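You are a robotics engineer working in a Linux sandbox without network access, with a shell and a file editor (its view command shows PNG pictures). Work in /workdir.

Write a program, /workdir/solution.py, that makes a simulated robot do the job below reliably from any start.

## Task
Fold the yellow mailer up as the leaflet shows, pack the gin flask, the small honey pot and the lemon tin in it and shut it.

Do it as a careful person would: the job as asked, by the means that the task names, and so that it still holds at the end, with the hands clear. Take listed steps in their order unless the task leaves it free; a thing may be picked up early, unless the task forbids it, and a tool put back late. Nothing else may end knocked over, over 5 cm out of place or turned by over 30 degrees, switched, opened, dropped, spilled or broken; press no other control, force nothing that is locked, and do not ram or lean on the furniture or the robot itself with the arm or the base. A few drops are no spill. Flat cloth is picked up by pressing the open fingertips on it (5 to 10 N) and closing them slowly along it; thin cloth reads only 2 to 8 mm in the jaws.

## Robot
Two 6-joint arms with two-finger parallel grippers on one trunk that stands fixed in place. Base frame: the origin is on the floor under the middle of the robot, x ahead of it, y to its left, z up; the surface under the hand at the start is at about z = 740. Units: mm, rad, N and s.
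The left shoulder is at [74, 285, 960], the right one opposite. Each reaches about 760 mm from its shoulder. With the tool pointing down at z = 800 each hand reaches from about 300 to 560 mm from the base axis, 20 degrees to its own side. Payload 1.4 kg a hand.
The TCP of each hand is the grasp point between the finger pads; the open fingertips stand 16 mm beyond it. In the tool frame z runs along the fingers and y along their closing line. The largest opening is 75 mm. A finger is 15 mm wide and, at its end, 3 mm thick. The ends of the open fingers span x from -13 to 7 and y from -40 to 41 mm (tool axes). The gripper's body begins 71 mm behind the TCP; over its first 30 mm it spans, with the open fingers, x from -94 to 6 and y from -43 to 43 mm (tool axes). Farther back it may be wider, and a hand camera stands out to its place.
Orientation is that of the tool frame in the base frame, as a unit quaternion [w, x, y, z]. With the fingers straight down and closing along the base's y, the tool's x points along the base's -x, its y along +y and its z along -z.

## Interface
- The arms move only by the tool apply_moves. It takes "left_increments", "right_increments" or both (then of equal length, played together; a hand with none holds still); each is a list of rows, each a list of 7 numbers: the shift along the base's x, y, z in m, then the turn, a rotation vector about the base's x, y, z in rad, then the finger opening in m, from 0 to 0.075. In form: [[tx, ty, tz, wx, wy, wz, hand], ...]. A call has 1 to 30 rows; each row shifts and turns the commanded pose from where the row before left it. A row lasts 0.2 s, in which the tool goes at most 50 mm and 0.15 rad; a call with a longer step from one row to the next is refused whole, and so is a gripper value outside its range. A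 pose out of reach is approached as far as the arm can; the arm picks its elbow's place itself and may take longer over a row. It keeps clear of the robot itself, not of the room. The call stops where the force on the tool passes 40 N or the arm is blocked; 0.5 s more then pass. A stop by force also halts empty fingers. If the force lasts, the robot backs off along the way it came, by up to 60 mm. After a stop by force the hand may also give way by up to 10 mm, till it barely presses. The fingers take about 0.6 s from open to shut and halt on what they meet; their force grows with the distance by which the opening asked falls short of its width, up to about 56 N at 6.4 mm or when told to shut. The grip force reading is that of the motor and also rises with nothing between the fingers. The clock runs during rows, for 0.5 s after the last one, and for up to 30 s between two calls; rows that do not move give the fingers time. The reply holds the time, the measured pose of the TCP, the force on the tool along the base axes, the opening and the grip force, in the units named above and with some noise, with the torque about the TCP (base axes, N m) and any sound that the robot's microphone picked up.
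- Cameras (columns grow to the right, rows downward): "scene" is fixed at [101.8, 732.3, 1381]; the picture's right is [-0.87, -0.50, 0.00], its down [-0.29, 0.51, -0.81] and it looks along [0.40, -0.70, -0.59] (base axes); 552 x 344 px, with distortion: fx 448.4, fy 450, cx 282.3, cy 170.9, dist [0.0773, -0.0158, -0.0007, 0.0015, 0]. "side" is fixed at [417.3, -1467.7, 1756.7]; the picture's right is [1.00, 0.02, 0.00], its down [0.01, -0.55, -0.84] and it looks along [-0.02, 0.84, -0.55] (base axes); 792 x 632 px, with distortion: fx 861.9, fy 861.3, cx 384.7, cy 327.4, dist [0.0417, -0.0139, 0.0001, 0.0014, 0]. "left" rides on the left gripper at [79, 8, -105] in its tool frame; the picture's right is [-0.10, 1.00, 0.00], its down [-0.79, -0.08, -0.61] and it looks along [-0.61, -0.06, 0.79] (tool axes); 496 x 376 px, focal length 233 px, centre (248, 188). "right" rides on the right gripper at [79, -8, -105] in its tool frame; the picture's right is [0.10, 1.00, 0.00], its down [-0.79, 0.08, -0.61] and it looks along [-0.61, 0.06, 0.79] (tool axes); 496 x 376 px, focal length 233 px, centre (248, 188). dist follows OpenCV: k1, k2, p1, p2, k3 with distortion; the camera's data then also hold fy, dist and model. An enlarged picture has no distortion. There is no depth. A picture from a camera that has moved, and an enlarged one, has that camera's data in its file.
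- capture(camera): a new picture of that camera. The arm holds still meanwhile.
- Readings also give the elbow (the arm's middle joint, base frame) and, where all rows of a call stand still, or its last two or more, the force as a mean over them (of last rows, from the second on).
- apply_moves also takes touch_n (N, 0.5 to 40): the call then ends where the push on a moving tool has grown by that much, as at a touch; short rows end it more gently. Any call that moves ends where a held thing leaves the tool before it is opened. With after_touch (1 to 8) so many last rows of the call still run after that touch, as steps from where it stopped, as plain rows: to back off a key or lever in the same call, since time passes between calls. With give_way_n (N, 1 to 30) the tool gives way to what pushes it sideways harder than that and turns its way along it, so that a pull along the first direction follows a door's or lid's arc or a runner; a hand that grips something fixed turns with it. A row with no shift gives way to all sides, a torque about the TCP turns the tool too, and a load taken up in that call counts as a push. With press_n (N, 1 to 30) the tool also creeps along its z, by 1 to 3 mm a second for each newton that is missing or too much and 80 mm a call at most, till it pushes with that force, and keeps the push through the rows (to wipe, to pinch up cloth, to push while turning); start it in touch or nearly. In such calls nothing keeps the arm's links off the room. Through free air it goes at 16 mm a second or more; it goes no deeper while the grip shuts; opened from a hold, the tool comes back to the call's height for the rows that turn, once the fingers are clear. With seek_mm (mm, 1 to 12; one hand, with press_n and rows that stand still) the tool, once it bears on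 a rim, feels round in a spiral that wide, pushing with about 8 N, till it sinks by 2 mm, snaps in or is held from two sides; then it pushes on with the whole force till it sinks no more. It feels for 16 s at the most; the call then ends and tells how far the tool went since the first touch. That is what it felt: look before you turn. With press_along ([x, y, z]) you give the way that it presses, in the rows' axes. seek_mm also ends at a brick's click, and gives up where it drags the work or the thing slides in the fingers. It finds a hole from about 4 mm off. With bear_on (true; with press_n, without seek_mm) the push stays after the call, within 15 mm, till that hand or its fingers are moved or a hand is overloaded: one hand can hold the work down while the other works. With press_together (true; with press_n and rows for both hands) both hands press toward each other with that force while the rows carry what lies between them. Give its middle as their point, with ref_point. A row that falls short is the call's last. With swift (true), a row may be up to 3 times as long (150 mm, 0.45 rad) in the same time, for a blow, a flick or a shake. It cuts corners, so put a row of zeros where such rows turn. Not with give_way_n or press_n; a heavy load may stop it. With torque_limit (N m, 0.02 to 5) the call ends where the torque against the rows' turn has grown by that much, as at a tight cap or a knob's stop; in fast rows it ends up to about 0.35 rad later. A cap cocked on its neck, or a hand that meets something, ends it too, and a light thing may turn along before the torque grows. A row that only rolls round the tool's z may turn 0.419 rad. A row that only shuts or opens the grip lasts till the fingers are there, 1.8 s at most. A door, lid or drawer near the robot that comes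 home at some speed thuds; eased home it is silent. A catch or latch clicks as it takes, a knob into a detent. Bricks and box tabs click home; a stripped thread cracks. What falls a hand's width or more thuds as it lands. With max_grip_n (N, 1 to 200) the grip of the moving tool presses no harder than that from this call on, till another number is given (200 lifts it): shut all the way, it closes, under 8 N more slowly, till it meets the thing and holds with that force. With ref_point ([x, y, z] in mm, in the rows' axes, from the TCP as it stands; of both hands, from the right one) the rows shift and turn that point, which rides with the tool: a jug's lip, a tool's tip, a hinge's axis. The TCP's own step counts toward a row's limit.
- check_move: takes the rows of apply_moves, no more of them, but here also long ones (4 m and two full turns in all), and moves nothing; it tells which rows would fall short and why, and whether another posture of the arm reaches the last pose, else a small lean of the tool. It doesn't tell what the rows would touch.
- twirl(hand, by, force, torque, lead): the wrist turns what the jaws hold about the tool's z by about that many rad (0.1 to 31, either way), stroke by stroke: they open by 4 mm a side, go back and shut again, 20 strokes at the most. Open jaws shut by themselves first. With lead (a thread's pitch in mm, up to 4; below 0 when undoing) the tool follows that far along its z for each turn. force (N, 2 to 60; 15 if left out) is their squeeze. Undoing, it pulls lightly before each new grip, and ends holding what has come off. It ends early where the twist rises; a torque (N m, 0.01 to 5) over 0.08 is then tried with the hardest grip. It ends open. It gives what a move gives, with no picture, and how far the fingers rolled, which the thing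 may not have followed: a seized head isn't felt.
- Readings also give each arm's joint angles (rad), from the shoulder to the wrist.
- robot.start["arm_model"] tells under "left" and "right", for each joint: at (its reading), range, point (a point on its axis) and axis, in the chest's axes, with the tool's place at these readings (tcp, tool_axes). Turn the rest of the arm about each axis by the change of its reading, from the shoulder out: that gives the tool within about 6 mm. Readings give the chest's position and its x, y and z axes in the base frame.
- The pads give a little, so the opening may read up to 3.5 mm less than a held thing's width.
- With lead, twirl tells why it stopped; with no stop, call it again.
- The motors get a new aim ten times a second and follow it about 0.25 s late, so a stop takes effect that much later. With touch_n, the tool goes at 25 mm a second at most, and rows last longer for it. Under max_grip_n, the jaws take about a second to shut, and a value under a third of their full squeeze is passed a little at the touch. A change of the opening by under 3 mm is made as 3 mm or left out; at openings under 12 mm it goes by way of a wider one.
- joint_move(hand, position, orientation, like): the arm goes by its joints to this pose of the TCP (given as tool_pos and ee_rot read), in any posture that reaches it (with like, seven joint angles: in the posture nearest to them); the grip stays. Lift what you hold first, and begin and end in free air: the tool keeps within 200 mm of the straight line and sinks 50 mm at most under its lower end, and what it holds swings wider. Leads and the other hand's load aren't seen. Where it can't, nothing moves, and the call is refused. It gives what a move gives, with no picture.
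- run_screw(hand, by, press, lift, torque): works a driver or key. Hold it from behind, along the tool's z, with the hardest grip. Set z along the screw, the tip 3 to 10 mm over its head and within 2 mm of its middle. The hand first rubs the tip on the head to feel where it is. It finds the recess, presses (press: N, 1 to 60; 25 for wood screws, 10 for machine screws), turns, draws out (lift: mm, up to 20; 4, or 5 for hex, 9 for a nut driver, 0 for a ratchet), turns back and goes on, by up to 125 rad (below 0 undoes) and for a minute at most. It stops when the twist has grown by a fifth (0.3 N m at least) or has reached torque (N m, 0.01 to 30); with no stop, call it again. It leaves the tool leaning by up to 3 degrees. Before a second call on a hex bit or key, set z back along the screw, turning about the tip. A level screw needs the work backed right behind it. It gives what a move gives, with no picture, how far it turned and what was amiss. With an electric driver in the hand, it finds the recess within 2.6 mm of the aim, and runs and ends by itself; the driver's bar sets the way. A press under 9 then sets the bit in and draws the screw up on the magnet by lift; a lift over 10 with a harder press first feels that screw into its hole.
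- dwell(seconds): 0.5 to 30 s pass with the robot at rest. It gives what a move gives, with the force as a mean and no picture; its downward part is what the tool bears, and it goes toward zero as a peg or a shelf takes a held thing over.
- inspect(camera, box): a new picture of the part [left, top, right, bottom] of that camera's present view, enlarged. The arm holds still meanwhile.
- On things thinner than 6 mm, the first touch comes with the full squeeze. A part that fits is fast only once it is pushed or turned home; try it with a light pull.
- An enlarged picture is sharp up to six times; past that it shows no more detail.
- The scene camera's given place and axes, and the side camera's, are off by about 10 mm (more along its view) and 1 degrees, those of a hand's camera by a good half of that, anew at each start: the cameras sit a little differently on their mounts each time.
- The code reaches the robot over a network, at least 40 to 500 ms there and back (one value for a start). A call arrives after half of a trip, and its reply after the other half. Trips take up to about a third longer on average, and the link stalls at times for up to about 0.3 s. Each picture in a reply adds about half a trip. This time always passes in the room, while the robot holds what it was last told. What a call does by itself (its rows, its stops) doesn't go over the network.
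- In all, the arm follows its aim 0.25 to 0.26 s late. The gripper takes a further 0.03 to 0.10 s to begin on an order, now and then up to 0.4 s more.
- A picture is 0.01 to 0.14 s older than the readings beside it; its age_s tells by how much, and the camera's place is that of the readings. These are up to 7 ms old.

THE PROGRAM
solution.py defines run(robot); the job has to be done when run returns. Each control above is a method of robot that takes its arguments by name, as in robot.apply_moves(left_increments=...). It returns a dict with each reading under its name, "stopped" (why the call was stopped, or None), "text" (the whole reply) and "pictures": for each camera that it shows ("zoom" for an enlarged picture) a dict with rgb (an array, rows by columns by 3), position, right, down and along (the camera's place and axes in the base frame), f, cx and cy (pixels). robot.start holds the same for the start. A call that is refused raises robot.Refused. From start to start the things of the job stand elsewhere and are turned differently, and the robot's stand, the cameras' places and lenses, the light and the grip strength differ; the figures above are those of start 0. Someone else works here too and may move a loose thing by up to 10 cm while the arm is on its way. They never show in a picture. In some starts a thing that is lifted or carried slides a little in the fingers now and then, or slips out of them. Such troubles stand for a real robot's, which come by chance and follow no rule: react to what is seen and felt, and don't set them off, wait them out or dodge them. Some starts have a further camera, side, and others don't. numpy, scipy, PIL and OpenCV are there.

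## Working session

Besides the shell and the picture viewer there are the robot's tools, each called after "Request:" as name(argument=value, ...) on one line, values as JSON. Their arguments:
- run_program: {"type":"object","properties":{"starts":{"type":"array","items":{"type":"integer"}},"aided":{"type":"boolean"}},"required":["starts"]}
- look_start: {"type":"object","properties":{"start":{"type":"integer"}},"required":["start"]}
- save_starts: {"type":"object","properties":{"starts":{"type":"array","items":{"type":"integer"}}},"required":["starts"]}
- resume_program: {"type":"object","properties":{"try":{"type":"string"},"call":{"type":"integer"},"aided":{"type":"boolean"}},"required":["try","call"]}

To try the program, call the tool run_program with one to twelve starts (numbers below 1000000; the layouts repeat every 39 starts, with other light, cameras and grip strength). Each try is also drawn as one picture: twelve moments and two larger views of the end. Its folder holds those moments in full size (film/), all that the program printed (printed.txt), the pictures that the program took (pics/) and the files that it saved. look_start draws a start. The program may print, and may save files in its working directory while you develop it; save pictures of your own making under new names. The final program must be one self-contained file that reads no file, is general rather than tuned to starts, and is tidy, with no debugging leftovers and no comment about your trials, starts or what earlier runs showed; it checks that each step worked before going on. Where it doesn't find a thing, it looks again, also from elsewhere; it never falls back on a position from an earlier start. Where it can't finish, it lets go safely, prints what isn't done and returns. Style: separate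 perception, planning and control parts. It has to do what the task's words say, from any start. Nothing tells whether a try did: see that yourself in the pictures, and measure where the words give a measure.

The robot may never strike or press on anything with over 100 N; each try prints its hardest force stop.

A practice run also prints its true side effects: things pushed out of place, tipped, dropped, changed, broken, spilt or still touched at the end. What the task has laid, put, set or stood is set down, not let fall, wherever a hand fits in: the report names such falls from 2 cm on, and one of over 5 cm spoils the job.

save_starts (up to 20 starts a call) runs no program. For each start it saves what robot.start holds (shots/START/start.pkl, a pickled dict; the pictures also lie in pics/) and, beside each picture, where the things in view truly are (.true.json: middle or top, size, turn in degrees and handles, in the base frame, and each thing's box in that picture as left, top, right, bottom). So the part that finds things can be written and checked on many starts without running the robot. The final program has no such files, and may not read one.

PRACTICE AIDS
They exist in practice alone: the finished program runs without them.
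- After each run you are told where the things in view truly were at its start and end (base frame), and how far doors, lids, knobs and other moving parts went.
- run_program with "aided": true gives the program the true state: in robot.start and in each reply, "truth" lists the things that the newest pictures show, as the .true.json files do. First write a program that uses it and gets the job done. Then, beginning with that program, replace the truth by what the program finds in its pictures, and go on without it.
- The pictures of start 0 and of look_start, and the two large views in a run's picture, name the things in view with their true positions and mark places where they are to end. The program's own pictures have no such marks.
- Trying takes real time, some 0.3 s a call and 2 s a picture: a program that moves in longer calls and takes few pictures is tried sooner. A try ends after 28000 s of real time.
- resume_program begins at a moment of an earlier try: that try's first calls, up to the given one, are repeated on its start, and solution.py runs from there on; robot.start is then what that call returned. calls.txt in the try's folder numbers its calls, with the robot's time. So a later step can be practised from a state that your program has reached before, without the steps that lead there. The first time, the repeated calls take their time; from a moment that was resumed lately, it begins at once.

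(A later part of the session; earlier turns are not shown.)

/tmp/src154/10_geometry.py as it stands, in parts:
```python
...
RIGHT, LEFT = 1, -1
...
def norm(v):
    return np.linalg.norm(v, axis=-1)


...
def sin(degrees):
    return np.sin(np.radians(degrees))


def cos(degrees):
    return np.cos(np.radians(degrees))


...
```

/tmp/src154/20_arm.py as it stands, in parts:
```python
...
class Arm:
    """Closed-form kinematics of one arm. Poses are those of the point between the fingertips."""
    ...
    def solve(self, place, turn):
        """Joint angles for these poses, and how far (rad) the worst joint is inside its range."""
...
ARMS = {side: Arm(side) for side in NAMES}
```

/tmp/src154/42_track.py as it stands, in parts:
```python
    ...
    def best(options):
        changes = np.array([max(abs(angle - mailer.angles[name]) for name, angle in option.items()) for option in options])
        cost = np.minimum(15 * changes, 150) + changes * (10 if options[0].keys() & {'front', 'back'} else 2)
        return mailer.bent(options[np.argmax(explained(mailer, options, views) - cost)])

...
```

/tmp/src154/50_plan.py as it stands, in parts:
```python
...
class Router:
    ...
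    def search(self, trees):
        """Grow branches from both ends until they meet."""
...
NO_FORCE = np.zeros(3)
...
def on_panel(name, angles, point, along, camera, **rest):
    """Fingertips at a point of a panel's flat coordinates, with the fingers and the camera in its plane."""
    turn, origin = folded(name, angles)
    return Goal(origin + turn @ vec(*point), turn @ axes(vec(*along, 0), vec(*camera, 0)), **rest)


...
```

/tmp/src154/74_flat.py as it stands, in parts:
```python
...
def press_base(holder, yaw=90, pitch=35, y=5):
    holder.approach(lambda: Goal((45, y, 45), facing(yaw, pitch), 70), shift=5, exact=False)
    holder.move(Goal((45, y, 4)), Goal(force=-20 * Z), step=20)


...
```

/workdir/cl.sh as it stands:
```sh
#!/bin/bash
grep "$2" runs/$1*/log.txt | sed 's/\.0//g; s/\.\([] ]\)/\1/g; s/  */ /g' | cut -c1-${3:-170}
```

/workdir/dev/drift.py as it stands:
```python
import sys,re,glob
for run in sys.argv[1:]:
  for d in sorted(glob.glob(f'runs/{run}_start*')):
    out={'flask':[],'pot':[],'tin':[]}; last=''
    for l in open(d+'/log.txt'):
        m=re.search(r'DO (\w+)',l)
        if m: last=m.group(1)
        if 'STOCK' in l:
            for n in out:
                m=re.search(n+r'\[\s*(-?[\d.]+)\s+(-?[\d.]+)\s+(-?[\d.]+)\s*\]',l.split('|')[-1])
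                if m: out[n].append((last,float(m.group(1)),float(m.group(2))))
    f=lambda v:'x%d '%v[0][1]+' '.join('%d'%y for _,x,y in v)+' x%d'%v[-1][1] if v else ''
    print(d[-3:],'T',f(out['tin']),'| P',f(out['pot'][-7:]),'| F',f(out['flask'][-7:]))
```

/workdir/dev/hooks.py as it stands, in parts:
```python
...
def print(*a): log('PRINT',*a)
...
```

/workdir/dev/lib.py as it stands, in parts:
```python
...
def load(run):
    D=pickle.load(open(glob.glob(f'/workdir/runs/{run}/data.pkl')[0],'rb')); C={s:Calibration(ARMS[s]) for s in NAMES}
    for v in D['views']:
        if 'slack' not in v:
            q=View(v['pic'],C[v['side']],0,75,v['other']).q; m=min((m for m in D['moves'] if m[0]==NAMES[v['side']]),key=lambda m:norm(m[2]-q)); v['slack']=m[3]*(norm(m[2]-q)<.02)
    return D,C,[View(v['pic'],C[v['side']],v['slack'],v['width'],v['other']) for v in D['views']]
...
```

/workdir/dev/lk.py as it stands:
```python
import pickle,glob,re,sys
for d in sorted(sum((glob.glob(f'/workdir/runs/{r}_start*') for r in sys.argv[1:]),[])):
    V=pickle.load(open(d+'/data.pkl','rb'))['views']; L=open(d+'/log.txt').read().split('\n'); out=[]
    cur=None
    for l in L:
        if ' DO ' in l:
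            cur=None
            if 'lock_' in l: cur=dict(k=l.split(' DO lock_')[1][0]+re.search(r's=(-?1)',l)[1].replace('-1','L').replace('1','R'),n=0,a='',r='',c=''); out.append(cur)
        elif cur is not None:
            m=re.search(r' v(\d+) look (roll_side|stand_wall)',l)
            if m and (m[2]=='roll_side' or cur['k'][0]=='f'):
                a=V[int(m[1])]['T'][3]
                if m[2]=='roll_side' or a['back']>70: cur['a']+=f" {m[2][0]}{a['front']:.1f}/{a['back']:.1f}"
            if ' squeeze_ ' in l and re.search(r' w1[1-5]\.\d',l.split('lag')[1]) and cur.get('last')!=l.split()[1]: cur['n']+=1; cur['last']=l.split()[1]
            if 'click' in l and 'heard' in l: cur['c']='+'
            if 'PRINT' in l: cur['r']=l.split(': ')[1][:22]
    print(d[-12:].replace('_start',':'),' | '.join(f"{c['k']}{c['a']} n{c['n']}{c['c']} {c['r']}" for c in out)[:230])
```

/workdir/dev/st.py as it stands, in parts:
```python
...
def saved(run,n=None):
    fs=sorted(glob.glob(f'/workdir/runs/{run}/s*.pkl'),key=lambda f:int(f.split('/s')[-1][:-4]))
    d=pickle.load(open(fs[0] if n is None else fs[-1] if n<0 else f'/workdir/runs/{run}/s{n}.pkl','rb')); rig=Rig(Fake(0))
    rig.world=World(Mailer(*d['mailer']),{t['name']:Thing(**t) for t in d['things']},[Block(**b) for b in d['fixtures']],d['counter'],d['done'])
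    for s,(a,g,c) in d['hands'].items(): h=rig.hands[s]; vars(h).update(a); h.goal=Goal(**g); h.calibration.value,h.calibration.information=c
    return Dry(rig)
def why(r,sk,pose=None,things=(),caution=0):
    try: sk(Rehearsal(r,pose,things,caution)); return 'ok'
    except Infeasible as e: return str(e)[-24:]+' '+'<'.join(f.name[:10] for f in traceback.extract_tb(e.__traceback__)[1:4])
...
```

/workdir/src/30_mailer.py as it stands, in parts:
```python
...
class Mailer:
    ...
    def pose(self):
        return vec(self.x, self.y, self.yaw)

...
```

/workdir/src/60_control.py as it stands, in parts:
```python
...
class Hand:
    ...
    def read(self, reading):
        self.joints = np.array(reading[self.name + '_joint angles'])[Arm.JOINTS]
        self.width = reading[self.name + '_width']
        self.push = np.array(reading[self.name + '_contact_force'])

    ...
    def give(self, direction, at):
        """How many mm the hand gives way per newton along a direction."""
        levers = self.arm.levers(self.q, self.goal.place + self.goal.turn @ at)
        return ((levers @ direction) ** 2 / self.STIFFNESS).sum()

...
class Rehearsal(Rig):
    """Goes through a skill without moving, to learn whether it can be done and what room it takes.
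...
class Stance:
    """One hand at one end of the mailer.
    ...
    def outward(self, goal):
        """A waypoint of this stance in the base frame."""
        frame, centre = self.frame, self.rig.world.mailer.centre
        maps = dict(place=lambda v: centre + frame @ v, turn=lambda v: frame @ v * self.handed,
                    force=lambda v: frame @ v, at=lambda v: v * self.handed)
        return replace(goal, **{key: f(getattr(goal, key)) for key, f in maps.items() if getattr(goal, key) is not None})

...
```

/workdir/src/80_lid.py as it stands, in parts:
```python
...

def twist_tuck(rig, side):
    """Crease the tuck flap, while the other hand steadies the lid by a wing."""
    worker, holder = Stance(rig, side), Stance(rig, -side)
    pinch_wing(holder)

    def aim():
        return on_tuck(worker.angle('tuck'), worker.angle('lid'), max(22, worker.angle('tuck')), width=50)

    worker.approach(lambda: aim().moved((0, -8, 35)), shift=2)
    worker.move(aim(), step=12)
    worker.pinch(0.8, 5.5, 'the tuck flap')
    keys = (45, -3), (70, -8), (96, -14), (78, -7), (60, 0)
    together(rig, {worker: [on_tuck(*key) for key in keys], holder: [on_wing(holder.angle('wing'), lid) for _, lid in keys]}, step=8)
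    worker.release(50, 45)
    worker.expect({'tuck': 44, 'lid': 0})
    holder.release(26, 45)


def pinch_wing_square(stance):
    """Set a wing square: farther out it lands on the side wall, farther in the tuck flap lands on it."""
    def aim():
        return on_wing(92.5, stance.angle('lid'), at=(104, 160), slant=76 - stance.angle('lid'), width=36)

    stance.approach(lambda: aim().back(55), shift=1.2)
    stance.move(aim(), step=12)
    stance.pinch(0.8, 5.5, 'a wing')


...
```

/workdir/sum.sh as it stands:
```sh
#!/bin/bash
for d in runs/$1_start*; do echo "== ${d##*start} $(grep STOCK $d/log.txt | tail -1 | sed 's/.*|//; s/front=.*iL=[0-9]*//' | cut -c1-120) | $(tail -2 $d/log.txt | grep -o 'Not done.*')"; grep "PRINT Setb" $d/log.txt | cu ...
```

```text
truly, parts that move: yellow mailer front wall turns from 90 (shut) to 0 (open) degrees: 0 at the start, -0.2 to 92.6 on the way, 89.2 at the end; yellow mailer right front ear turns from 90 (shut) to 0 (open) degrees: -0 at the start, -0 to 172 on the way, 89.5 at the end; yellow mailer left front ear turns from 90 (shut) to 0 (open) degrees: -0 at the start, -0 to 172 on the way, 89.5 at the end; yellow mailer left outer wall turns from 90 (shut) to 0 (open) degrees: -0 at the start, -0 to 90.5 on the way, 89.6 at the end; yellow mailer left wall top turns from 90 (shut) to 0 (open) degrees: 0 at the start, 0 to 98.9 on the way, 81.6 at the end; yellow mailer left inner wall turns from 90 (shut) to 0 (open) degrees: 0 at the start, 0 to 112.3 on the way, 97.6 at the end; yellow mailer right outer wall turns from 90 (shut) to 0 (open) degrees: -0 at the start, -0 to 90.5 on the way, 89.6 at the end; yellow mailer right wall top turns from 90 (shut) to 0 (open) degrees: 0 at the start, 0 to 98.3 on the way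, 80.7 at the end

start 218: the program ran to its end; ended at 326 s after 140 calls; force stops 0; side effects: none; picture: runs/160_start218/film.png
truly, at the start (base frame, mm): yellow mailer middle [393.0, -169.0, 741.0], turned 8.0 degrees; gin flask middle [443.0, 370.0, 751.0], turned 154.0 degrees; yellow mailer inside top [392.0, -165.0, 743.0], turned 8.0 degrees; small honey pot middle [570.0, -225.0, 756.0], turned 102.0 degrees; lemon tin middle [413.0, -420.0, 749.0], turned 49.0 degrees; yellow mailer left lid wing middle [267.0, -20.0, 741.0], turned to 0.0 degrees (shut 90.0, open 0.0); yellow mailer left front ear middle [292.0, -266.0, 741.0], turned to -0.0 degrees (shut 90.0, open 0.0); yellow mailer front wall middle [404.0, -251.0, 741.0], turned to 0.0 degrees (shut 90.0, open 0.0); yellow mailer tuck flap middle [358.0, 71.0, 741.0], turned to -0.0 degrees (shut 90.0, open 0.0); yellow mailer lid middle [369.0, -6.0, 741.0], turned to -0.0 degrees (shut 90.0, open 0.0); yellow mailer left outer wall middle [271.0, -186.0, 741.0], turned to -0.0 degrees (shut 90.0, open 0.0); yellow mailer left wall top middle [239.0, -191.0, 741.0], turned to -0.0 degrees (shut 90.0, open 0.0); yellow mailer left back ear middle [269.0, -104.0, 741.0], turned to 0.0 degrees (shut 90.0, open 0.0); yellow mailer left inner wall middle [208.0, -195.0, 741.0], turned to -0.0 degrees (shut 90.0, open 0.0); yellow mailer back wall middle [381.0, -87.0, 741.0], turned to -0.0 degrees (shut 90.0, open 0.0); yellow mailer right front ear middle [517.0, -234.0, 741.0], turned to -0.0 degrees (shut 90.0, open 0.0)
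truly, at the end (base frame, mm): yellow mailer middle [395.0, -167.0, 742.0], turned 9.0 degrees; gin flask middle [443.0, 370.0, 751.0], turned 154.0 degrees; yellow mailer inside top [394.0, -163.0, 743.0], turned 9.0 degrees; small honey pot middle [494.0, -374.0, 756.0], turned 102.0 degrees; lemon tin middle [413.0, -420.0, 749.0], turned 49.0 degrees; yellow mailer lid middle [370.0, -4.0, 742.0], turned to -0.0 degrees (shut 90.0, open 0.0); yellow mailer left lid wing middle [268.0, -19.0, 742.0], turned to 0.0 degrees (shut 90.0, open 0.0); yellow mailer tuck flap middle [359.0, 72.0, 741.0], turned to 0.0 degrees (shut 90.0, open 0.0); yellow mailer left front ear middle [295.0, -265.0, 742.0], turned to -0.0 degrees (shut 90.0, open 0.0); yellow mailer back wall middle [382.0, -85.0, 742.0], turned to -0.0 degrees (shut 90.0, open 0.0); yellow mailer left back ear middle [270.0, -103.0, 742.0], turned to 0.0 degrees (shut 90.0, open 0.0); yellow mailer front wall middle [407.0, -249.0, 742.0], turned to 0.1 degrees (shut 90.0, open 0.0); yellow mailer right lid wing middle [472.0, 11.0, 742.0], turned to 0.0 degrees (shut 90.0, open 0.0); yellow mailer left outer wall middle [274.0, -185.0, 742.0], turned to 0.0 degrees (shut 90.0, open 0.0); yellow mailer left wall top middle [242.0, -190.0, 742.0], turned to -0.0 degrees (shut 90.0, open 0.0); yellow mailer right back ear middle [495.0, -69.0, 742.0], turned to 0.0 degrees (shut 90.0, open 0.0)
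truly, parts that move: yellow mailer left lid wing turns from 90 (shut) to 0 (open) degrees: 0 at the start, 0 to 0 on the way, 0 at the end; yellow mailer left front ear turns from 90 (shut) to 0 (open) degrees: -0 at the start, -0 to -0 on the way, -0 at the end; yellow mailer front wall turns from 90 (shut) to 0 (open) degrees: 0 at the start, 0 to 0.1 on the way, 0.1 at the end; yellow mailer tuck flap turns from 90 (shut) to 0 (open) degrees: -0 at the start, -0 to -0 on the way, 0 at the end; yellow mailer lid turns from 90 (shut) to 0 (open) degrees: -0 at the start, -0 to -0 on the way, -0 at the end; yellow mailer left outer wall turns from 90 (shut) to 0 (open) degrees: -0 at the start, -0 to -0 on the way, 0 at the end; yellow mailer left wall top turns from 90 (shut) to 0 (open) degrees: -0 at the start, -0 to -0 on the way, -0 at the end; yellow mailer left back ear turns from 90 (shut) to 0 (open) degrees: 0 at the start, 0 to 0 on the way, 0 at the end
```

```bash
cd /workdir; ./sum.sh 160 | cut -c1-200; python3 dev/drift.py 160; python3 dev/lk.py 160 | cut -c1-150 | tail -30
```

```text
== 207  lid=91 tuck=88 wR=92 wL=93 flask[-14.  24.  12.]y1 pot[-36. -25.  18.] tin[ 49. -13.  10.] | 
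== 208  lid=91 tuck=88 wR=93 wL=94 flask[-13.  23.  12.]y0 pot[-36. -25.  18.] tin[ 44. -15.  10.] | 
      1 pack the pot: the mailer is not as expected.
== 209  lid=91 tuck=88 wR=91 wL=93 flask[-16.  24.  12.]y0 pot[-37. -24.  18.] tin[ 43. -14.  10.] | 
== 210  lid=91 tuck=88 wR=91 wL=93 flask[16. 19. 12.]y178 pot[ 35. -29.  18.] tin[-49. -14.  10.] | 
      1 crease the ears and flaps: the fingers missed the tin.
== 211  lid=91 tuck=88 wR=92 wL=89 flask[23. 21. 12.]y179 pot[ 37. -29.  18.] tin[-50.  -6.  10.] | 
      1 shut the lid: the lid does not go home.
== 212  lid=91 tuck=88 wR=91 wL=92 flask[10. 20. 12.]y178 pot[ 38. -29.  18.] tin[-49. -15.  10.] | 
== 213  lid=91 tuck=88 wR=93 wL=93 flask[18. 21. 12.]y179 pot[ 36. -28.  18.] tin[-47. -12.  10.] | 
== 214  lid=91 tuck=88 wR=92 wL=93 flask[-16.  21.  12.]y1 pot[-34. -26.  18.] tin[ 52. -10.  10.] | 
== 215  lid=91 tuck=88 wR=91 wL=92 flask[15. 23. 12.]y-180 pot[ 36. -25.  18.] tin[-50. -11.  10.] | 
== 216  lid=91 tuck=88 wR=92 wL=95 flask[17. 22. 12.]y180 pot[ 33. -29.  18.] tin[-50. -12.  10.] | 
== 217  lid=91 tuck=88 wR=92 wL=92 flask[17. 23. 12.]y179 pot[ 38. -26.  18.] tin[-53. -10.  10.] | 
== 218    | 
      6 crease the first ear: stopped in row 7 (left hand): the arm was blocked (hand on something outside); the commanded pose 
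207 T x47 -9 -9 -9 -13 -13 -12 -13 x49 | P x-37 -23 -21 -22 -25 -25 -25 -25 x-36 | F x-15 25 25 25 24 24 24 24 x-14
208 T x45 -11 -10 -13 -15 -16 -16 -15 x44 | P x-36 -22 -22 -23 -25 -25 -26 -25 x-36 | F x-12 25 26 24 23 22 22 23 x-13
209 T x43 -10 -11 -11 -13 -14 -13 -14 x43 | P x-36 -22 -21 -23 -25 -25 -23 -24 x-37 | F x-15 25 25 25 24 23 24 24 x-16
210 T x-48 -9 -8 -10 -14 -13 -14 -14 x-49 | P x37 -23 -22 -24 -29 -30 -29 -29 x35 | F x17 25 25 24 19 19 19 19 x16
211 T x-54 2 1 0 -3 -4 -3 -3 -6 x-50 | P x37 -22 -26 -30 -29 -30 -28 -29 x37 | F x22 25 22 21 21 21 21 21 x23
212 T x-49 -9 -9 -13 -14 -14 -14 -15 x-49 | P x38 -22 -23 -26 -28 -28 -28 -29 x38 | F x10 26 25 23 21 20 21 20 x10
213 T x-50 -8 -9 -11 -13 -12 -12 -12 x-47 | P x37 -22 -22 -25 -29 -28 -28 -28 x36 | F x14 25 26 24 21 21 22 21 x18
214 T x50 -7 -7 -8 -10 -10 -10 -10 x52 | P x-34 -25 -24 -25 -27 -26 -27 -26 x-34 | F x-17 24 24 23 21 22 21 21 x-16
215 T x-49 -8 -9 -10 -11 -12 -12 -11 x-50 | P x36 -21 -21 -23 -26 -25 -26 -25 x36 | F x15 26 25 24 24 23 23 23 x15
216 T x-47 -7 -7 -8 -11 -11 -11 -12 x-50 | P x35 -22 -23 -25 -29 -29 -29 -29 x33 | F x19 25 26 24 21 21 21 22 x17
217 T x-53 -5 -5 -6 -9 -8 -9 -10 x-53 | P x39 -22 -23 -24 -27 -26 -26 -26 x38 | F x18 26 25 23 23 23 23 23 x17
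218 T  | P  | F 
160:207 fR s87.7/89.1 r87.9/88.9 n1+  | sL r88.1/88.8 n1+ 
160:208 fR s88.2/86.6 r88.2/86.3 n1+  | sL r88.6/86.5 r88.6/86.5 n1+ 
160:209 fR s88.4/86.8 r88.6/86.5 n0+  | sL r88.7/86.5 r88.7/86.5 n2+ 
160:210 fL s88.5/86.1 r88.8/85.7 n1+  | sR r88.1/86.4 n1+ 
160:211 fR s87.9/88.3 r88.1/88.0 n1+  | sL r87.9/87.8 n1+ 
160:212 fR s88.8/84.9 r89.1/84.6 n1+  | sL r89.1/86.4 n1+ 
160:213 fL s88.3/87.5 r88.5/87.3 n1+  | sR r89.3/87.5 n1+ 
160:214 fR s88.3/85.8 r88.5/85.6 n1+  | sL r89.7/86.4 n1+ 
160:215 fR s88.7/84.9 r89.0/84.5 n1+  | sL r87.5/86.4 n1+ 
160:216 fL s88.4/86.2 r88.7/85.9 n1+  | sR r88.1/86.4 n1+ 
160:217 fR s88.4/86.5 r88.7/86.2 n1+  | sL r87.5/86.3 n1+ 
160:218 
```

```bash
cd /workdir; ./cl.sh 160_start218 "" 200 | head -24; cat src/74_flat.py
```

```text
44 SURVEY [ 380 -169.7 7.7] [ 191 728 -606 492] [array([494.3, 62.9])] flask:[434 366]e4 pot:[ 556 -226]e2 tin:[ 399 -418]e3
44 DO park s=1 n=pot g=[15 25] t=[ 480 -375] y=15 1.1s
 62 v22 STOCK q0.97 [ 380 -170 8] err[-0.8 0.1 0 ] | 
62 DO crease_ear s=1 e=-1 f=-1 w=1 p=0 b=[ 0 35 5] 0.8s
 64 v23 look press_base l q0.96/96 d[-0.3 -0 0.2] tip[ 0.1 -0 0.2] err[-1.1 0.1 0.3] 
65 STOP in row 7 (left hand): the arm was blocked (hand on something outsid [] press_base:2055<crease_ear:2086
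PRINT Setback while trying to crease the first ear: stopped in row 7 (left hand): the arm was blocked (hand on something outside); the commanded pose is now the measured one.
 at ['crease_ear:2086', 'press_base:2055', 'move:1830', 'move:1535'] 
 75 v25 STOCK q0.97 [ 380 -169 8] err[-0.5 0.4 0 ] | 
75 DO crease_ear s=1 e=-1 f=-1 w=1 p=0 b=[ 0 35 5] 0.7s
 77 v26 look press_base l q0.89/99 d[-0 0.1 0.2] tip[ 0 -0 0.2] err[-0.5 0.5 0.1] 
78 STOP in row 7 (left hand): the arm was blocked (hand on something outsid [] press_base:2055<crease_ear:2086
PRINT Setback while trying to crease the first ear: stopped in row 7 (left hand): the arm was blocked (hand on something outside); the commanded pose is now the measured one.
 at ['crease_ear:2086', 'press_base:2055', 'move:1830', 'move:1535'] 
 88 v28 STOCK q0.97 [ 380 -169 8] err[-0.6 -0.1 -0.1] | 
88 DO crease_ear s=1 e=-1 f=-1 w=1 p=15 b=[ 0 35 5] 0.8s
 90 v29 look press_base l q0.95/98 d[ 0.4 -0.7 0 ] tip[0 0 0.1] err[-0.2 -0.8 0.1] 
91 STOP in row 7 (left hand): the arm was blocked (hand on something outsid [] press_base:2055<crease_ear:2086
PRINT Setback while trying to crease the first ear: stopped in row 7 (left hand): the arm was blocked (hand on something outside); the commanded pose is now the measured one.
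 at ['crease_ear:2086', 'press_base:2055', 'move:1830', 'move:1535'] 
 101 v31 STOCK q0.97 [ 380 -169 8] err[-1 0.2 0.3] | 
101 DO crease_ear s=1 e=-1 f=-1 w=1 p=15 b=[ 0 35 5] 0.8s
 103 v32 look press_base l q0.95/97 d[ 0.5 -0.6 -0 ] tip[-0 -0 -0] err[-0.4 -0.4 0.1] 
104 STOP in row 7 (left hand): the arm was blocked (hand on something outsid [] press_base:2055<crease_ear:2086

# ======================================================================================
# Skills: creasing the flat blank and sliding it
# ======================================================================================

WALLS = {-1: 'front', 1: 'back'}


def press_base(holder, yaw=90, pitch=35, y=5):
    holder.approach(lambda: Goal((45, y, 45), facing(yaw, pitch), 70), shift=5, exact=False)
    holder.move(Goal((45, y, 4)), Goal(force=-20 * Z), step=20)


def lift_off(holder):
    holder.move(Goal(force=NO_FORCE), Goal(holder.now.place + 45 * Z))


def scoop(worker, name, crease, reach, y, pitch, arc, push):
    """Catch a panel's free edge on the pad of the outer finger and raise it along an arc of angles."""
    turn, at, edge = facing(0, pitch, 12), vec(5 * (pitch > 3), -18, 0), crease + reach
    worker.approach(lambda: Goal((edge + 9, y, 30 + 0.5 * worker.angle(name)), turn, 36, at=at), exact=False)
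    start = worker.angle(name)
    if start < 5:
        worker.move(Goal((edge + 6, y, 7), at=at), free=True)
        worker.rig.settle(worker.side)
        worker.rig.require(worker.rig.world.on_counter(worker.hand.goal.place, 15), 'no counter under the finger', Infeasible)
        worker.move(Goal((edge + 6, y, -1), at=at), Goal(force=-6 * Z), Goal((edge, y, -1), at=at, force=(-6, 0, -6)),
                    Goal(force=(-6, 0, -3)), Goal(force=(-6, 0, 0)), step=3)
    else:
        low = max(start - 12, 1)
        worker.move(round_crease(crease, y, low, reach + 12, at=at), round_crease(crease, y, low, reach - 2, at=at), step=6)
    inward = 6 if start < 5 else 2
    worker.move(*[round_crease(crease, y, angle, reach, inward, min(angle / 12, push), at=at)
                  for angle in arc if angle > start - 8 or angle == arc[-1]], step=2)
    return at


def crease_ear(rig, side, end, flip, wall, pitch, brace=()):
    """Fold an ear right over, so that it springs back to stand upright."""
    worker, holder = Stance(rig, side, end, flip), Stance(rig, -side, -end, flip)
    name, y = WALLS[wall] + ' ear', 78 * wall
    press_base(holder, *brace)
    at = scoop(worker, name, 90, 49, y, pitch, (2, 5, 8, 12, 16, 20, 26, 32, 40, 50, 60), 1.5)
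    over = [(66, 44, 3), (75, 39, 0)] + [(angle, 38, 0) for angle in (90, 105, 120, 135, 150, 165, 178)]
    worker.move(*[round_crease(90, y, angle, radius, inward, 2, 1.5, at=at) for angle, radius, inward in over], step=7)
    worker.move(round_crease(90, y, 179, 38, 0, 7, 1.5, at=at), hold=1)
    worker.move(*[round_crease(90, y, angle, 40, 0, max(0, angle - 90) / 45, 1.5, at=at) for angle in range(165, 70, -15)],
                round_crease(90, y, 75, 70, at=at), step=10)
    worker.expect({name: 95})
    lift_off(holder)


def crease_flap(rig, side, pitch):
    """Bend a side flap's inner wall up, so that a finger gets under it later."""
    worker, holder = Stance(rig, side), Stance(rig, -side)
    press_base(holder)
    at = scoop(worker, 'top', 155, 58, 0, pitch, (2, 5, 8, 12, 16, 22, 32, 44, 56, 68, 78), 1.5)
    worker.move(Goal(force=NO_FORCE), round_crease(155, 0, 45, 80, at=at))
    worker.expect({'top': 16})
    lift_off(holder)


def pinch_ear(stance, wall, pitch, doubt=3, **where):
    """Take an ear between the fingers; its wall may be so many degrees off."""
    name = WALLS[wall]

    def aim():
        return on_ear(wall, stance.angle(name), stance.angle(name + ' ear'), pitch, **where)

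    stance.approach(lambda: aim().back(42), {name: doubt if abs(stance.angle(name)) > 3 else 1})
    stance.move(aim(), step=12)
    stance.pinch(0.8, 5.5, 'an ear')
    stance.expect({name + ' ear': 90})


def drag(stance, poses):
    """Slide the mailer, which the hand holds, through these poses."""
    rig, target = stance.rig, poses[-1]
    for _ in range(2):
        grip, goals = stance.now, []
        for pose in poses:
            rig.expect(rig.world.mailer.at(*pose))
            goals.append(stance.outward(grip))
        rig.move({stance.side: [goal.moved(1.5 * Z) for goal in goals[:-1]] + goals[-1:]}, step=14)
        stance.look(shift=8)
        if pose_gap(rig.world.mailer.pose, target) < 9:
            break
        poses = pose_line(rig.world.mailer.pose, target)


def slide_by_ear(rig, side, end, flip, wall, pitch, poses):
    stance = Stance(rig, side, end, flip)
    rest(rig, -side)
    pinch_ear(stance, wall, pitch)
    drag(stance, poses)
    stance.release(28, 50)
```

View /workdir/runs/160_start218/film.png

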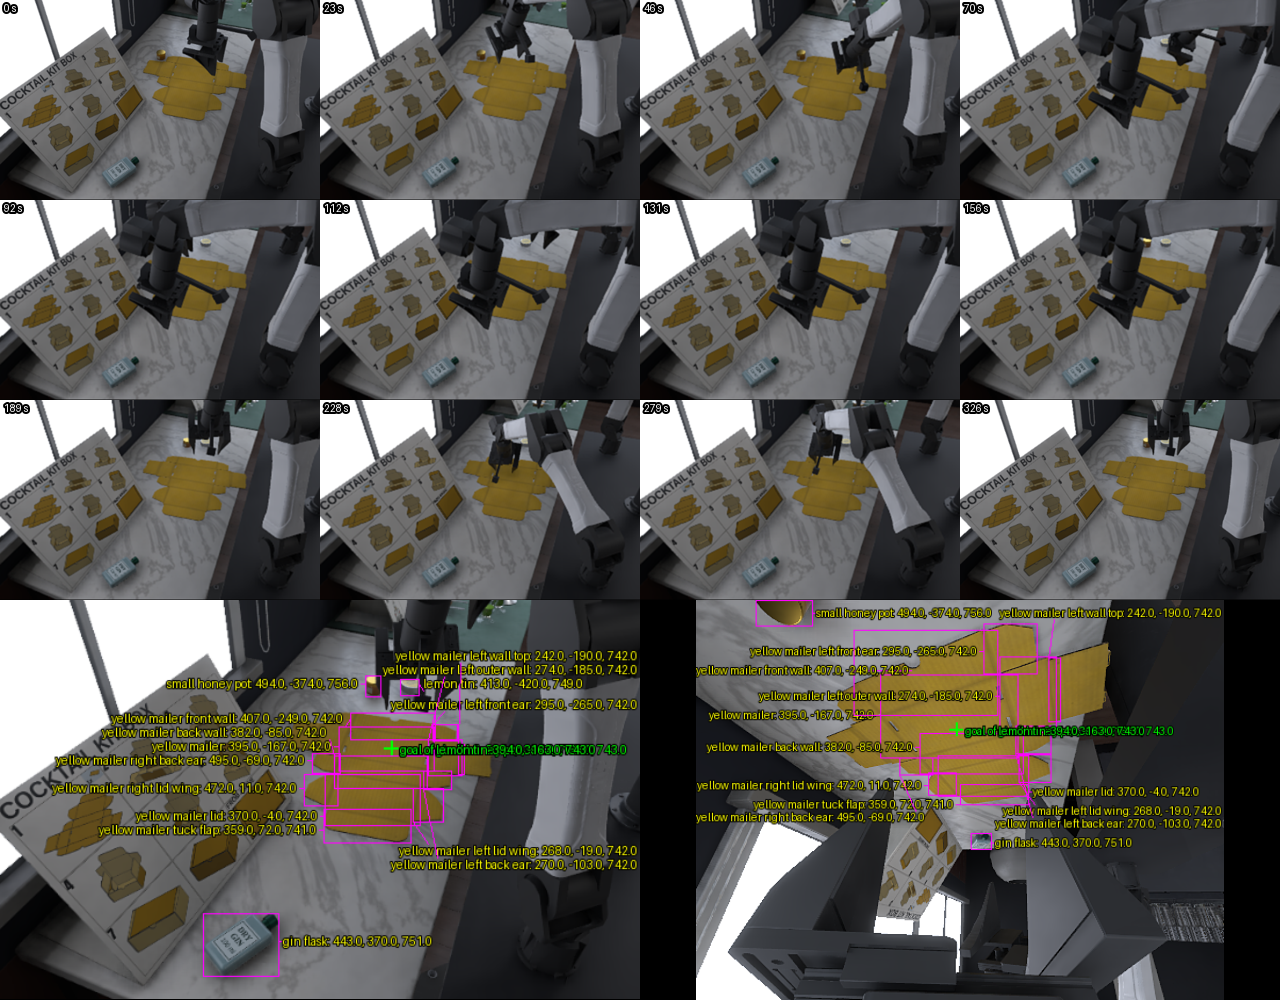

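```bash
cd /workdir; cat > /tmp/a.py <<'E'
import sys; sys.argv=sys.argv[:1]; exec(open("/workdir/dev/st.py").read())
D=pickle.load(open('/workdir/runs/160_start218/data.pkl','rb'))
print(D['moves'][0][0][:520])
r=saved('160_start218',62)
R=Rehearsal(r); h=Stance(R,LEFT,1,-1); press_base(h,0,35,5); print('give',h.hand.give(Z,NO_FORCE),h.hand.goal.place, h.hand.q)
out=[]
for d in sorted(glob.glob('/workdir/runs/160_start*')+glob.glob('/workdir/runs/154_start*')):
    D=pickle.load(open(d+'/data.pkl','rb')); best={}
    for c in D['cmd']:
        A=ARMS[c[1]]; e=norm(A.pose(c[3])[0]-A.pose(c[4])[0]); best[c[-1]]=max(best.get(c[-1],0),e)
    out.append(best)
print({k:round(max(b.get(k,0) for b in out)) for k in set().union(*out) if max(b.get(k,0) for b in out)>25})
print([round(b.get('press_base',0)) for b in out])
E
python3 /tmp/a.py; grep -h "blocked" runs/1[2-6]*/log.txt | grep STOP | sed 's/.*\] //' | sed 's/:[0-9]*//g' | sort | uniq -c
```

```text
clock: 173.1
left_tool_pos: [429.7, -164.6, 765.2]
left_ee_rot: [0.237, 0.602, 0.738, -0.191]
left_contact_force: [-0.2, 0.4, 3.6]
left_wrist_torque: [-0.02, -0.1, -0.05]
left_width: 69.9
left_gripper_force: 0.0
left_joint angles: [0.85, 1.155, 0.0, 0.969, 0.463, 1.285, -0.436]
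left_elbow: [233.0, 103.9, 1067.1]
right_tool_pos: [328.2, -337.2, 978.1]
right_ee_rot: [0.183, -0.591, 0.78, 0.089]
right_contact_force: [0.0, 0.8, 0.2]
right_wrist_torque: [-0.01, 0.01, -0.01]
right_width: 75.0
right_gripper_force: 0.2
rig
give 6.325970595162192 [ 425.  -168.7  745.5] [ 0.8  1.1  1.   0.5  1.2 -0.5]
{'roll_side': 28, 'grip_tuck': 28, 'pick': 26, 'lock_second_side': 34, 'swing_wall': 78, 'squeeze_side': 93, 'tuck_in': 71, 'stand_walls': 91, 'lower_lid': 32, 'scoop': 47, 'fold_wing': 31, 'press_lid': 56, 'crease_ear': 49, 'press_base': 145, 'bear_down': 85}
[108, 102, 104, 110, 145, 127, 97, 107, 107, 102, 100, 109, 99, 120, 100, 98, 124, 97, 128, 116, 113, 121, 98, 5]
      3 pinch_ear<relay<stand_walls<lock_first_side
      6 press_base<crease_ear
      1 squeeze_side<roll_side<lock_first_side
      1 step_back<take_stock<take_stock
```

```bash
cd /workdir; for s in 208 210 211; do echo == $s; grep -B7 -A6 "PRINT Setb" runs/160_start$s/log.txt | sed 's/\.0//g; s/\.\([] ]\)/\1/g; s/  */ /g' | cut -c1-165; done
```

```text
== 208
 455 v93 STOCK q0.98 [391 -2 -44] err[-0.8 -2.2 0.1] | lid=-1 tuck=-0 wR=0 wL=-1 flask[-12 -1 12]y-0
455 DO make_room s=-1 p=10 0s
 458 v94 look make_room l q0.72/65 d[ 1.1 -1.8 0.3] tip[-0.5 0.3 0.2] err[ 0.3 -4 0.4] 
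 469 v96 STOCK q0.98 [391 -2 -44] err[-0.9 -2.4 0.1] | lid=-1 tuck=-0 wR=0 wL=-1 flask[-13 23 12]y-0
469 DO slide_by_side s=1 e=-1 p=46 p=[ 395 0 -120] 0.2s
 473 v97 look pinch_side r q0.92/173 d[ 0.5 -1.3 -0.6] tip[-0.6 0.2 0.3] err[-0.5 -3.7 -0.4] 
 480 v98 look drag r q0.31/116 d[ 1.4 -0.3 1.2] tip[0 0 0] err[ 2.2 1.8 -0.2] 
PRINT Setback while trying to pack the pot: the mailer is not as expected.
 at ['slide_by_side:2382', 'drag:2129', 'look:1824', 'look:60'] front=89 back=89 feR=90 beR=90 oR=90 tR=82 iR=98 feL=90 beL=90 oL=90 tL=80 iL=100
 491 v100 STOCK q0.89 [ 393 -0 -120] err[3.3 0.6 0 ] | lid=-1 tuck=-0 wR=0 wL=-1 flask[-11 24 12]y0
491 DO pack_round s=1 n=pot g=[15 21] 0.1s
 504 v103 look stow r q0.94/195 d[-2.3 0.7 -0.7] tip[ 0.6 -0 -0.3] err[ 1 1.2 -0.5] 
 520 v105 STOCK q0.89 [ 394 -0 -120] err[ 2.8 -0.5 0.5] | lid=-1 tuck=-0 wR=0 wL=-1 flask[-12 24 12]y-1 pot[-36 -22 18]
520 DO pack_round s=1 n=tin g=[15 26] 0.1s
== 210
49 SURVEY [ 332.3 60.3 -116.1] [ 150 689 -510 543] [array([481.2, 219.7])] flask:[336 389]e3 pot:[ 309 -322]e2 tin:[ 381 -198]e2
49 DO crease_ear s=1 e=1 f=1 w=1 p=0 0.1s
 51 v20 look press_base l q0.96/136 d[ 1.8 -0.5 -0.1] tip[-0.3 -0.4 -0.1] err[ 2.1 -0.3 -0.3] 
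 54 v21 look scoop r q0.94/108 d[-1.7 1.2 0.3] tip[ 1.1 -0.3 -0.1] err[ 0.4 0.9 -0 ] 
 67 v23 STOCK q0.97 [ 332 60 -116] err[ 1 -0.4 -0.2] | beR=96 
67 DO park s=1 n=tin g=[15 10] t=[ 380 -400] y=15 0.6s
PRINT Setback while trying to crease the ears and flaps: the fingers missed the tin.
 at ['park:2035', 'pick:2016', 'require:1690'] beR=96
 83 v26 STOCK q0.98 [ 332 60 -116] err[ 0.9 -0.2 -0.2] | beR=96 
83 DO park s=1 n=tin g=[15 10] t=[ 380 -400] y=15 0.6s
 100 v30 STOCK q0.98 [ 332 60 -116] err[ 0.9 -0.4 -0.3] | beR=96 
100 DO slide_by_ear s=1 e=1 f=1 w=1 p=10 p=[390 0 -90] 0.1s
 103 v31 look pinch_ear r q0.98/126 d[-0.5 1.3 0.2] tip[-0.2 -0.4 -0.3] err[ 0.3 1 -0 ] 
== 211
 658 lower_li r -5,-31,80 lag 1,4,-1 w36.7 lid=64
659 STOP in row 4 (right hand): the held thing left the tool; the commanded [] lower_lid:2586<shut_lid:2617
 660 lower_li r -6,-30,69 lag 2,1,-2 w36.2 l -301,-77,208 lag 1,-0,0 w74.8 box -3,2,-2 lid=72
 660 lower_li r -6,-30,69 lag 2,1,-2 w36.2 
 661 tuck_in r -4,-40,69 lag 0,-3,0 w56.2 lid=76 tuck=101
 662 tuck_in r -4,-42,70 lag 0,-6,-7 w60.2 
 663 tuck_in r -4,-42,68 lag -0,-6,-11 w60.2 lid=78 tuck=99 wL=88
PRINT Setback while trying to shut the lid: the lid does not go home.
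 at ['shut_lid:2618', 'tuck_in:2606', 'feel_lid:2599', 'require:1690'] front=90 back=90 lid=77 tuck=100 feR=90 beR=90 oR=90 tR=81 iR=98 wR=92 feL=90 beL=90 oL=90 tL=
 674 v127 STOCK q0.99 [409 4 -90] err[ 1.7 -1.4 -0.2] | lid=77 tuck=100 wR=92 wL=93 flask[23 21 12]y179 pot[ 37 -28 18] tin[-54 -3 10]
674 DO press_lid s=1 0s
 676 v128 look press_lid r q0.95/177 d[ 0 -0.5 0.3] tip[ 0.1 0 -0.2] err[ 1.8 -1.8 -0 ] 
 683 v130 STOCK q0.99 [410 4 -90] err[ 1.2 -1.8 -0.2] | lid=91 tuck=88 wR=92 wL=89 flask[23 21 12]y179 pot[ 37 -29 18] tin[-50 -6 10]
PRINT The mailer is folded, packed and shut.
```

```bash
cd /workdir; cat > /tmp/a.py <<'E'
import sys; sys.argv=sys.argv[:1]; exec(open("/workdir/dev/st.py").read())
import re
src=open('/workdir/src/80_lid.py').read(); body=src[src.index('def twist_tuck'):src.index('def pinch_wing_square')]
for d in sorted(glob.glob('/workdir/runs/160_start*'))[:11:2]:
    n=int(re.search(r'(\d+) DO twist_tuck',open(d+'/log.txt').read()).group(1)); r=saved(d.split('/')[-1],n); out=[]
    for tw in (0,6,10,14,22):
        exec(body.replace('max(22,',f'max({tw},'))
        out.append(why(r,partial(twist_tuck,side=1))[:30])
    print(d[-3:],r.world.mailer.pose.round(),out)
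for tw in (0,10,22):
  for sl in (70,60,50,80):
    st=Stance(Rehearsal(r),RIGHT)
    def pinch(angle): return on_panel('tuck', {'back': 90, 'lid': 0, 'tuck': angle}, (38, 248, 0),(-cos(sl), -sin(sl)), (sin(sl), -cos(sl)))
    g=st.outward(replace(pinch(0),turn=pinch(tw).turn)); a=[ARMS[RIGHT].solve(g.place+k*Z,g.turn) for k in (0,35)]; print(tw,sl,np.round(a[1][0],2).tolist(),'room %.2f %.2f'%(a[0][1],a[1][1]))
print(Arm.LOW.round(2).tolist(),Arm.HIGH.round(2).tolist())
E
python3 /tmp/a.py
```

```text
207 [400.  -4. -90.] ['ok', 'ok', 'ok', 'ok', 'ok']
209 [408.  -0. -90.] ['ok', 'ok', 'ok', 'ok', 'ok']
211 [404.   2. -90.] ['ok', 'ok', 'ok', 'ok', 'ok']
213 [402.  -5. -91.] ['ok', 'ok', 'ok', 'ok', 'ok']
215 [408.   1. -91.] ['ok', 'ok', 'ok', 'ok', 'ok']
217 [405.  -2. -91.] ['ok', 'ok', 'ok', 'ok', 'ok']
0 70 [0.54, 0.82, 0.62, 1.5, 1.28, -0.98] room 0.23 0.03
0 60 [0.48, 0.65, 0.95, 1.27, 1.12, -1.01] room 0.42 0.27
0 50 [0.42, 0.55, 1.18, 1.08, 0.95, -1.02] room 0.60 0.46
0 80 [0.6, 1.03, 0.24, 1.77, 1.43, -0.94] room -0.04 -0.33
10 70 [0.58, 0.57, 1.07, 1.16, 1.38, -0.97] room 0.53 0.38
10 60 [0.51, 0.46, 1.27, 0.98, 1.21, -1.0] room 0.69 0.55
10 50 [0.45, 0.39, 1.44, 0.82, 1.03, -1.02] room 0.71 0.71
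10 80 [0.64, 0.72, 0.81, 1.36, 1.54, -0.92] room 0.34 0.17
22 70 [0.63, 0.38, 1.42, 0.83, 1.51, -0.97] room 0.84 0.71
22 60 [0.56, 0.29, 1.58, 0.68, 1.33, -1.02] room 0.82 0.82
22 50 [0.49, 0.23, 1.71, 0.53, 1.14, -1.05] room 0.76 0.76
22 80 [0.69, 0.5, 1.24, 1.0, 1.68, -0.91] room 0.67 0.53
[-2.58, -1.54, 0.04, -1.54, 0.04, -2.06] [3.02, 2.06, 3.05, 1.54, 3.11, 2.06]
```

```bash
cd /workdir; wc -l src/*.py; cat dev/opt.py; cat build.sh; grep -n "def remainder" -A48 src/60_control.py
```

```text
   116 src/10_geometry.py
   112 src/20_arm.py
   179 src/30_mailer.py
   381 src/40_vision.py
    68 src/42_track.py
   164 src/45_find.py
   399 src/50_plan.py
   467 src/60_control.py
   105 src/70_survey.py
    53 src/72_things.py
    97 src/74_flat.py
   243 src/76_walls.py
    76 src/78_pack.py
   175 src/80_lid.py
   243 src/90_job.py
  2878 total
dict(cheat=0,setbacks=6,freeze=0,looks=1,resume=['160'],trace=('stand_walls','crease_side','roll_side','squeeze_side','bear_down','lower_lid','tuck_in'),until='x')
#!/bin/bash
cd /workdir; cat src/*.py > solution.py
[ "$1" = final ] || cat dev/wrap.py >> solution.py
python3 -c "import ast;ast.parse(open('solution.py').read())"
191:    def remainder(self, stop, plans, goals, free):
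192-        """What is left of a move that was stopped.
193-
194-        It goes on where card only snapped out of the jaws, and more gently where a wanted push came out too hard.
195-        """
196-        snapped = 'held thing' in stop and not any(hand.load for hand in self.hands.values())
197-        pressed = 'force' in stop and not free and any(norm(goals.get(side, hand.goal).force) > 4 for side, hand in self.hands.items())
198-        count, share = max(len(path) for path, _, _ in plans.values()), 0.7 if pressed else 1
199-        plans, goals = dict(plans), dict(goals)
200-        for side, hand in self.hands.items():
201-            q, goal = hand.q, goals.get(side, hand.goal)
202-            hand.reset(goal.width)
203-            if side not in plans:
204-                q, goal = (hand.q, replace(hand.goal, force=goal.force)) if pressed else (q, goal)
205-                plans[side] = [np.array([part] * count) for part in (q, goal.width, goal.force)]
206-            goals[side] = replace(goal, force=share * goal.force)
207-        self.hiccups += 1
208-        if self.hiccups > 3 - pressed or not (snapped or pressed):
209-            raise Setback(stop.split(' (the readings')[0])
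210-        done = sum(norm(plans[side][0] - hand.q) for side, hand in self.hands.items()).argmin()
211-        return {side: (path[done:], widths[done:], share * forces[done:]) for side, (path, widths, forces) in plans.items()}, goals
212-
213-    def settle(self, side, tolerance=1.8):
214-        """Repeat the last free waypoint until the hand stands on it."""
215-        hand = self.hands[side]
216-        for _ in range(3):
217-            error = norm(hand.tip() - hand.goal.place)
218-            if error < tolerance:
219-                return
220-            if error > 25:
221-                raise Setback(f'the {hand.name} hand is held up')
222-            hand.q, hand.doubt = hand.true_joints(), max(hand.doubt, 0.4 * (error > 4))
223-            self.move({side: Goal()}, free=True)
224-
225-    def view(self, side, picture=None):
226-        """What a hand's camera sees now."""
227-        hand, other = self.hands[side], self.hands[-side]
228-        picture = picture or self.robot.capture(camera=hand.name)['pictures'][hand.name]
229-        q = other.true_joints()
230-        joints = other.arm.chain(q)[2]
231-        limbs = np.vstack([np.linspace(joints[k], joints[k + 1], 7) for k in (1, 2)])
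232-        spheres = [np.c_[other.arm.spheres(q, other.width), RADII], np.insert(limbs, 3, 45, 1)]
233-        if hand.load:
234-            spheres.append(hand.load.spheres(*hand.pose()))
235-        return View(picture, hand.calibration, hand.slack, hand.width, np.vstack(spheres))
236-
237-    def look(self, side, unsure, shift=3., free=False):
238-        """Bring what is known of the mailer up to date; unsure gives the creases that may be far off.
239-
```

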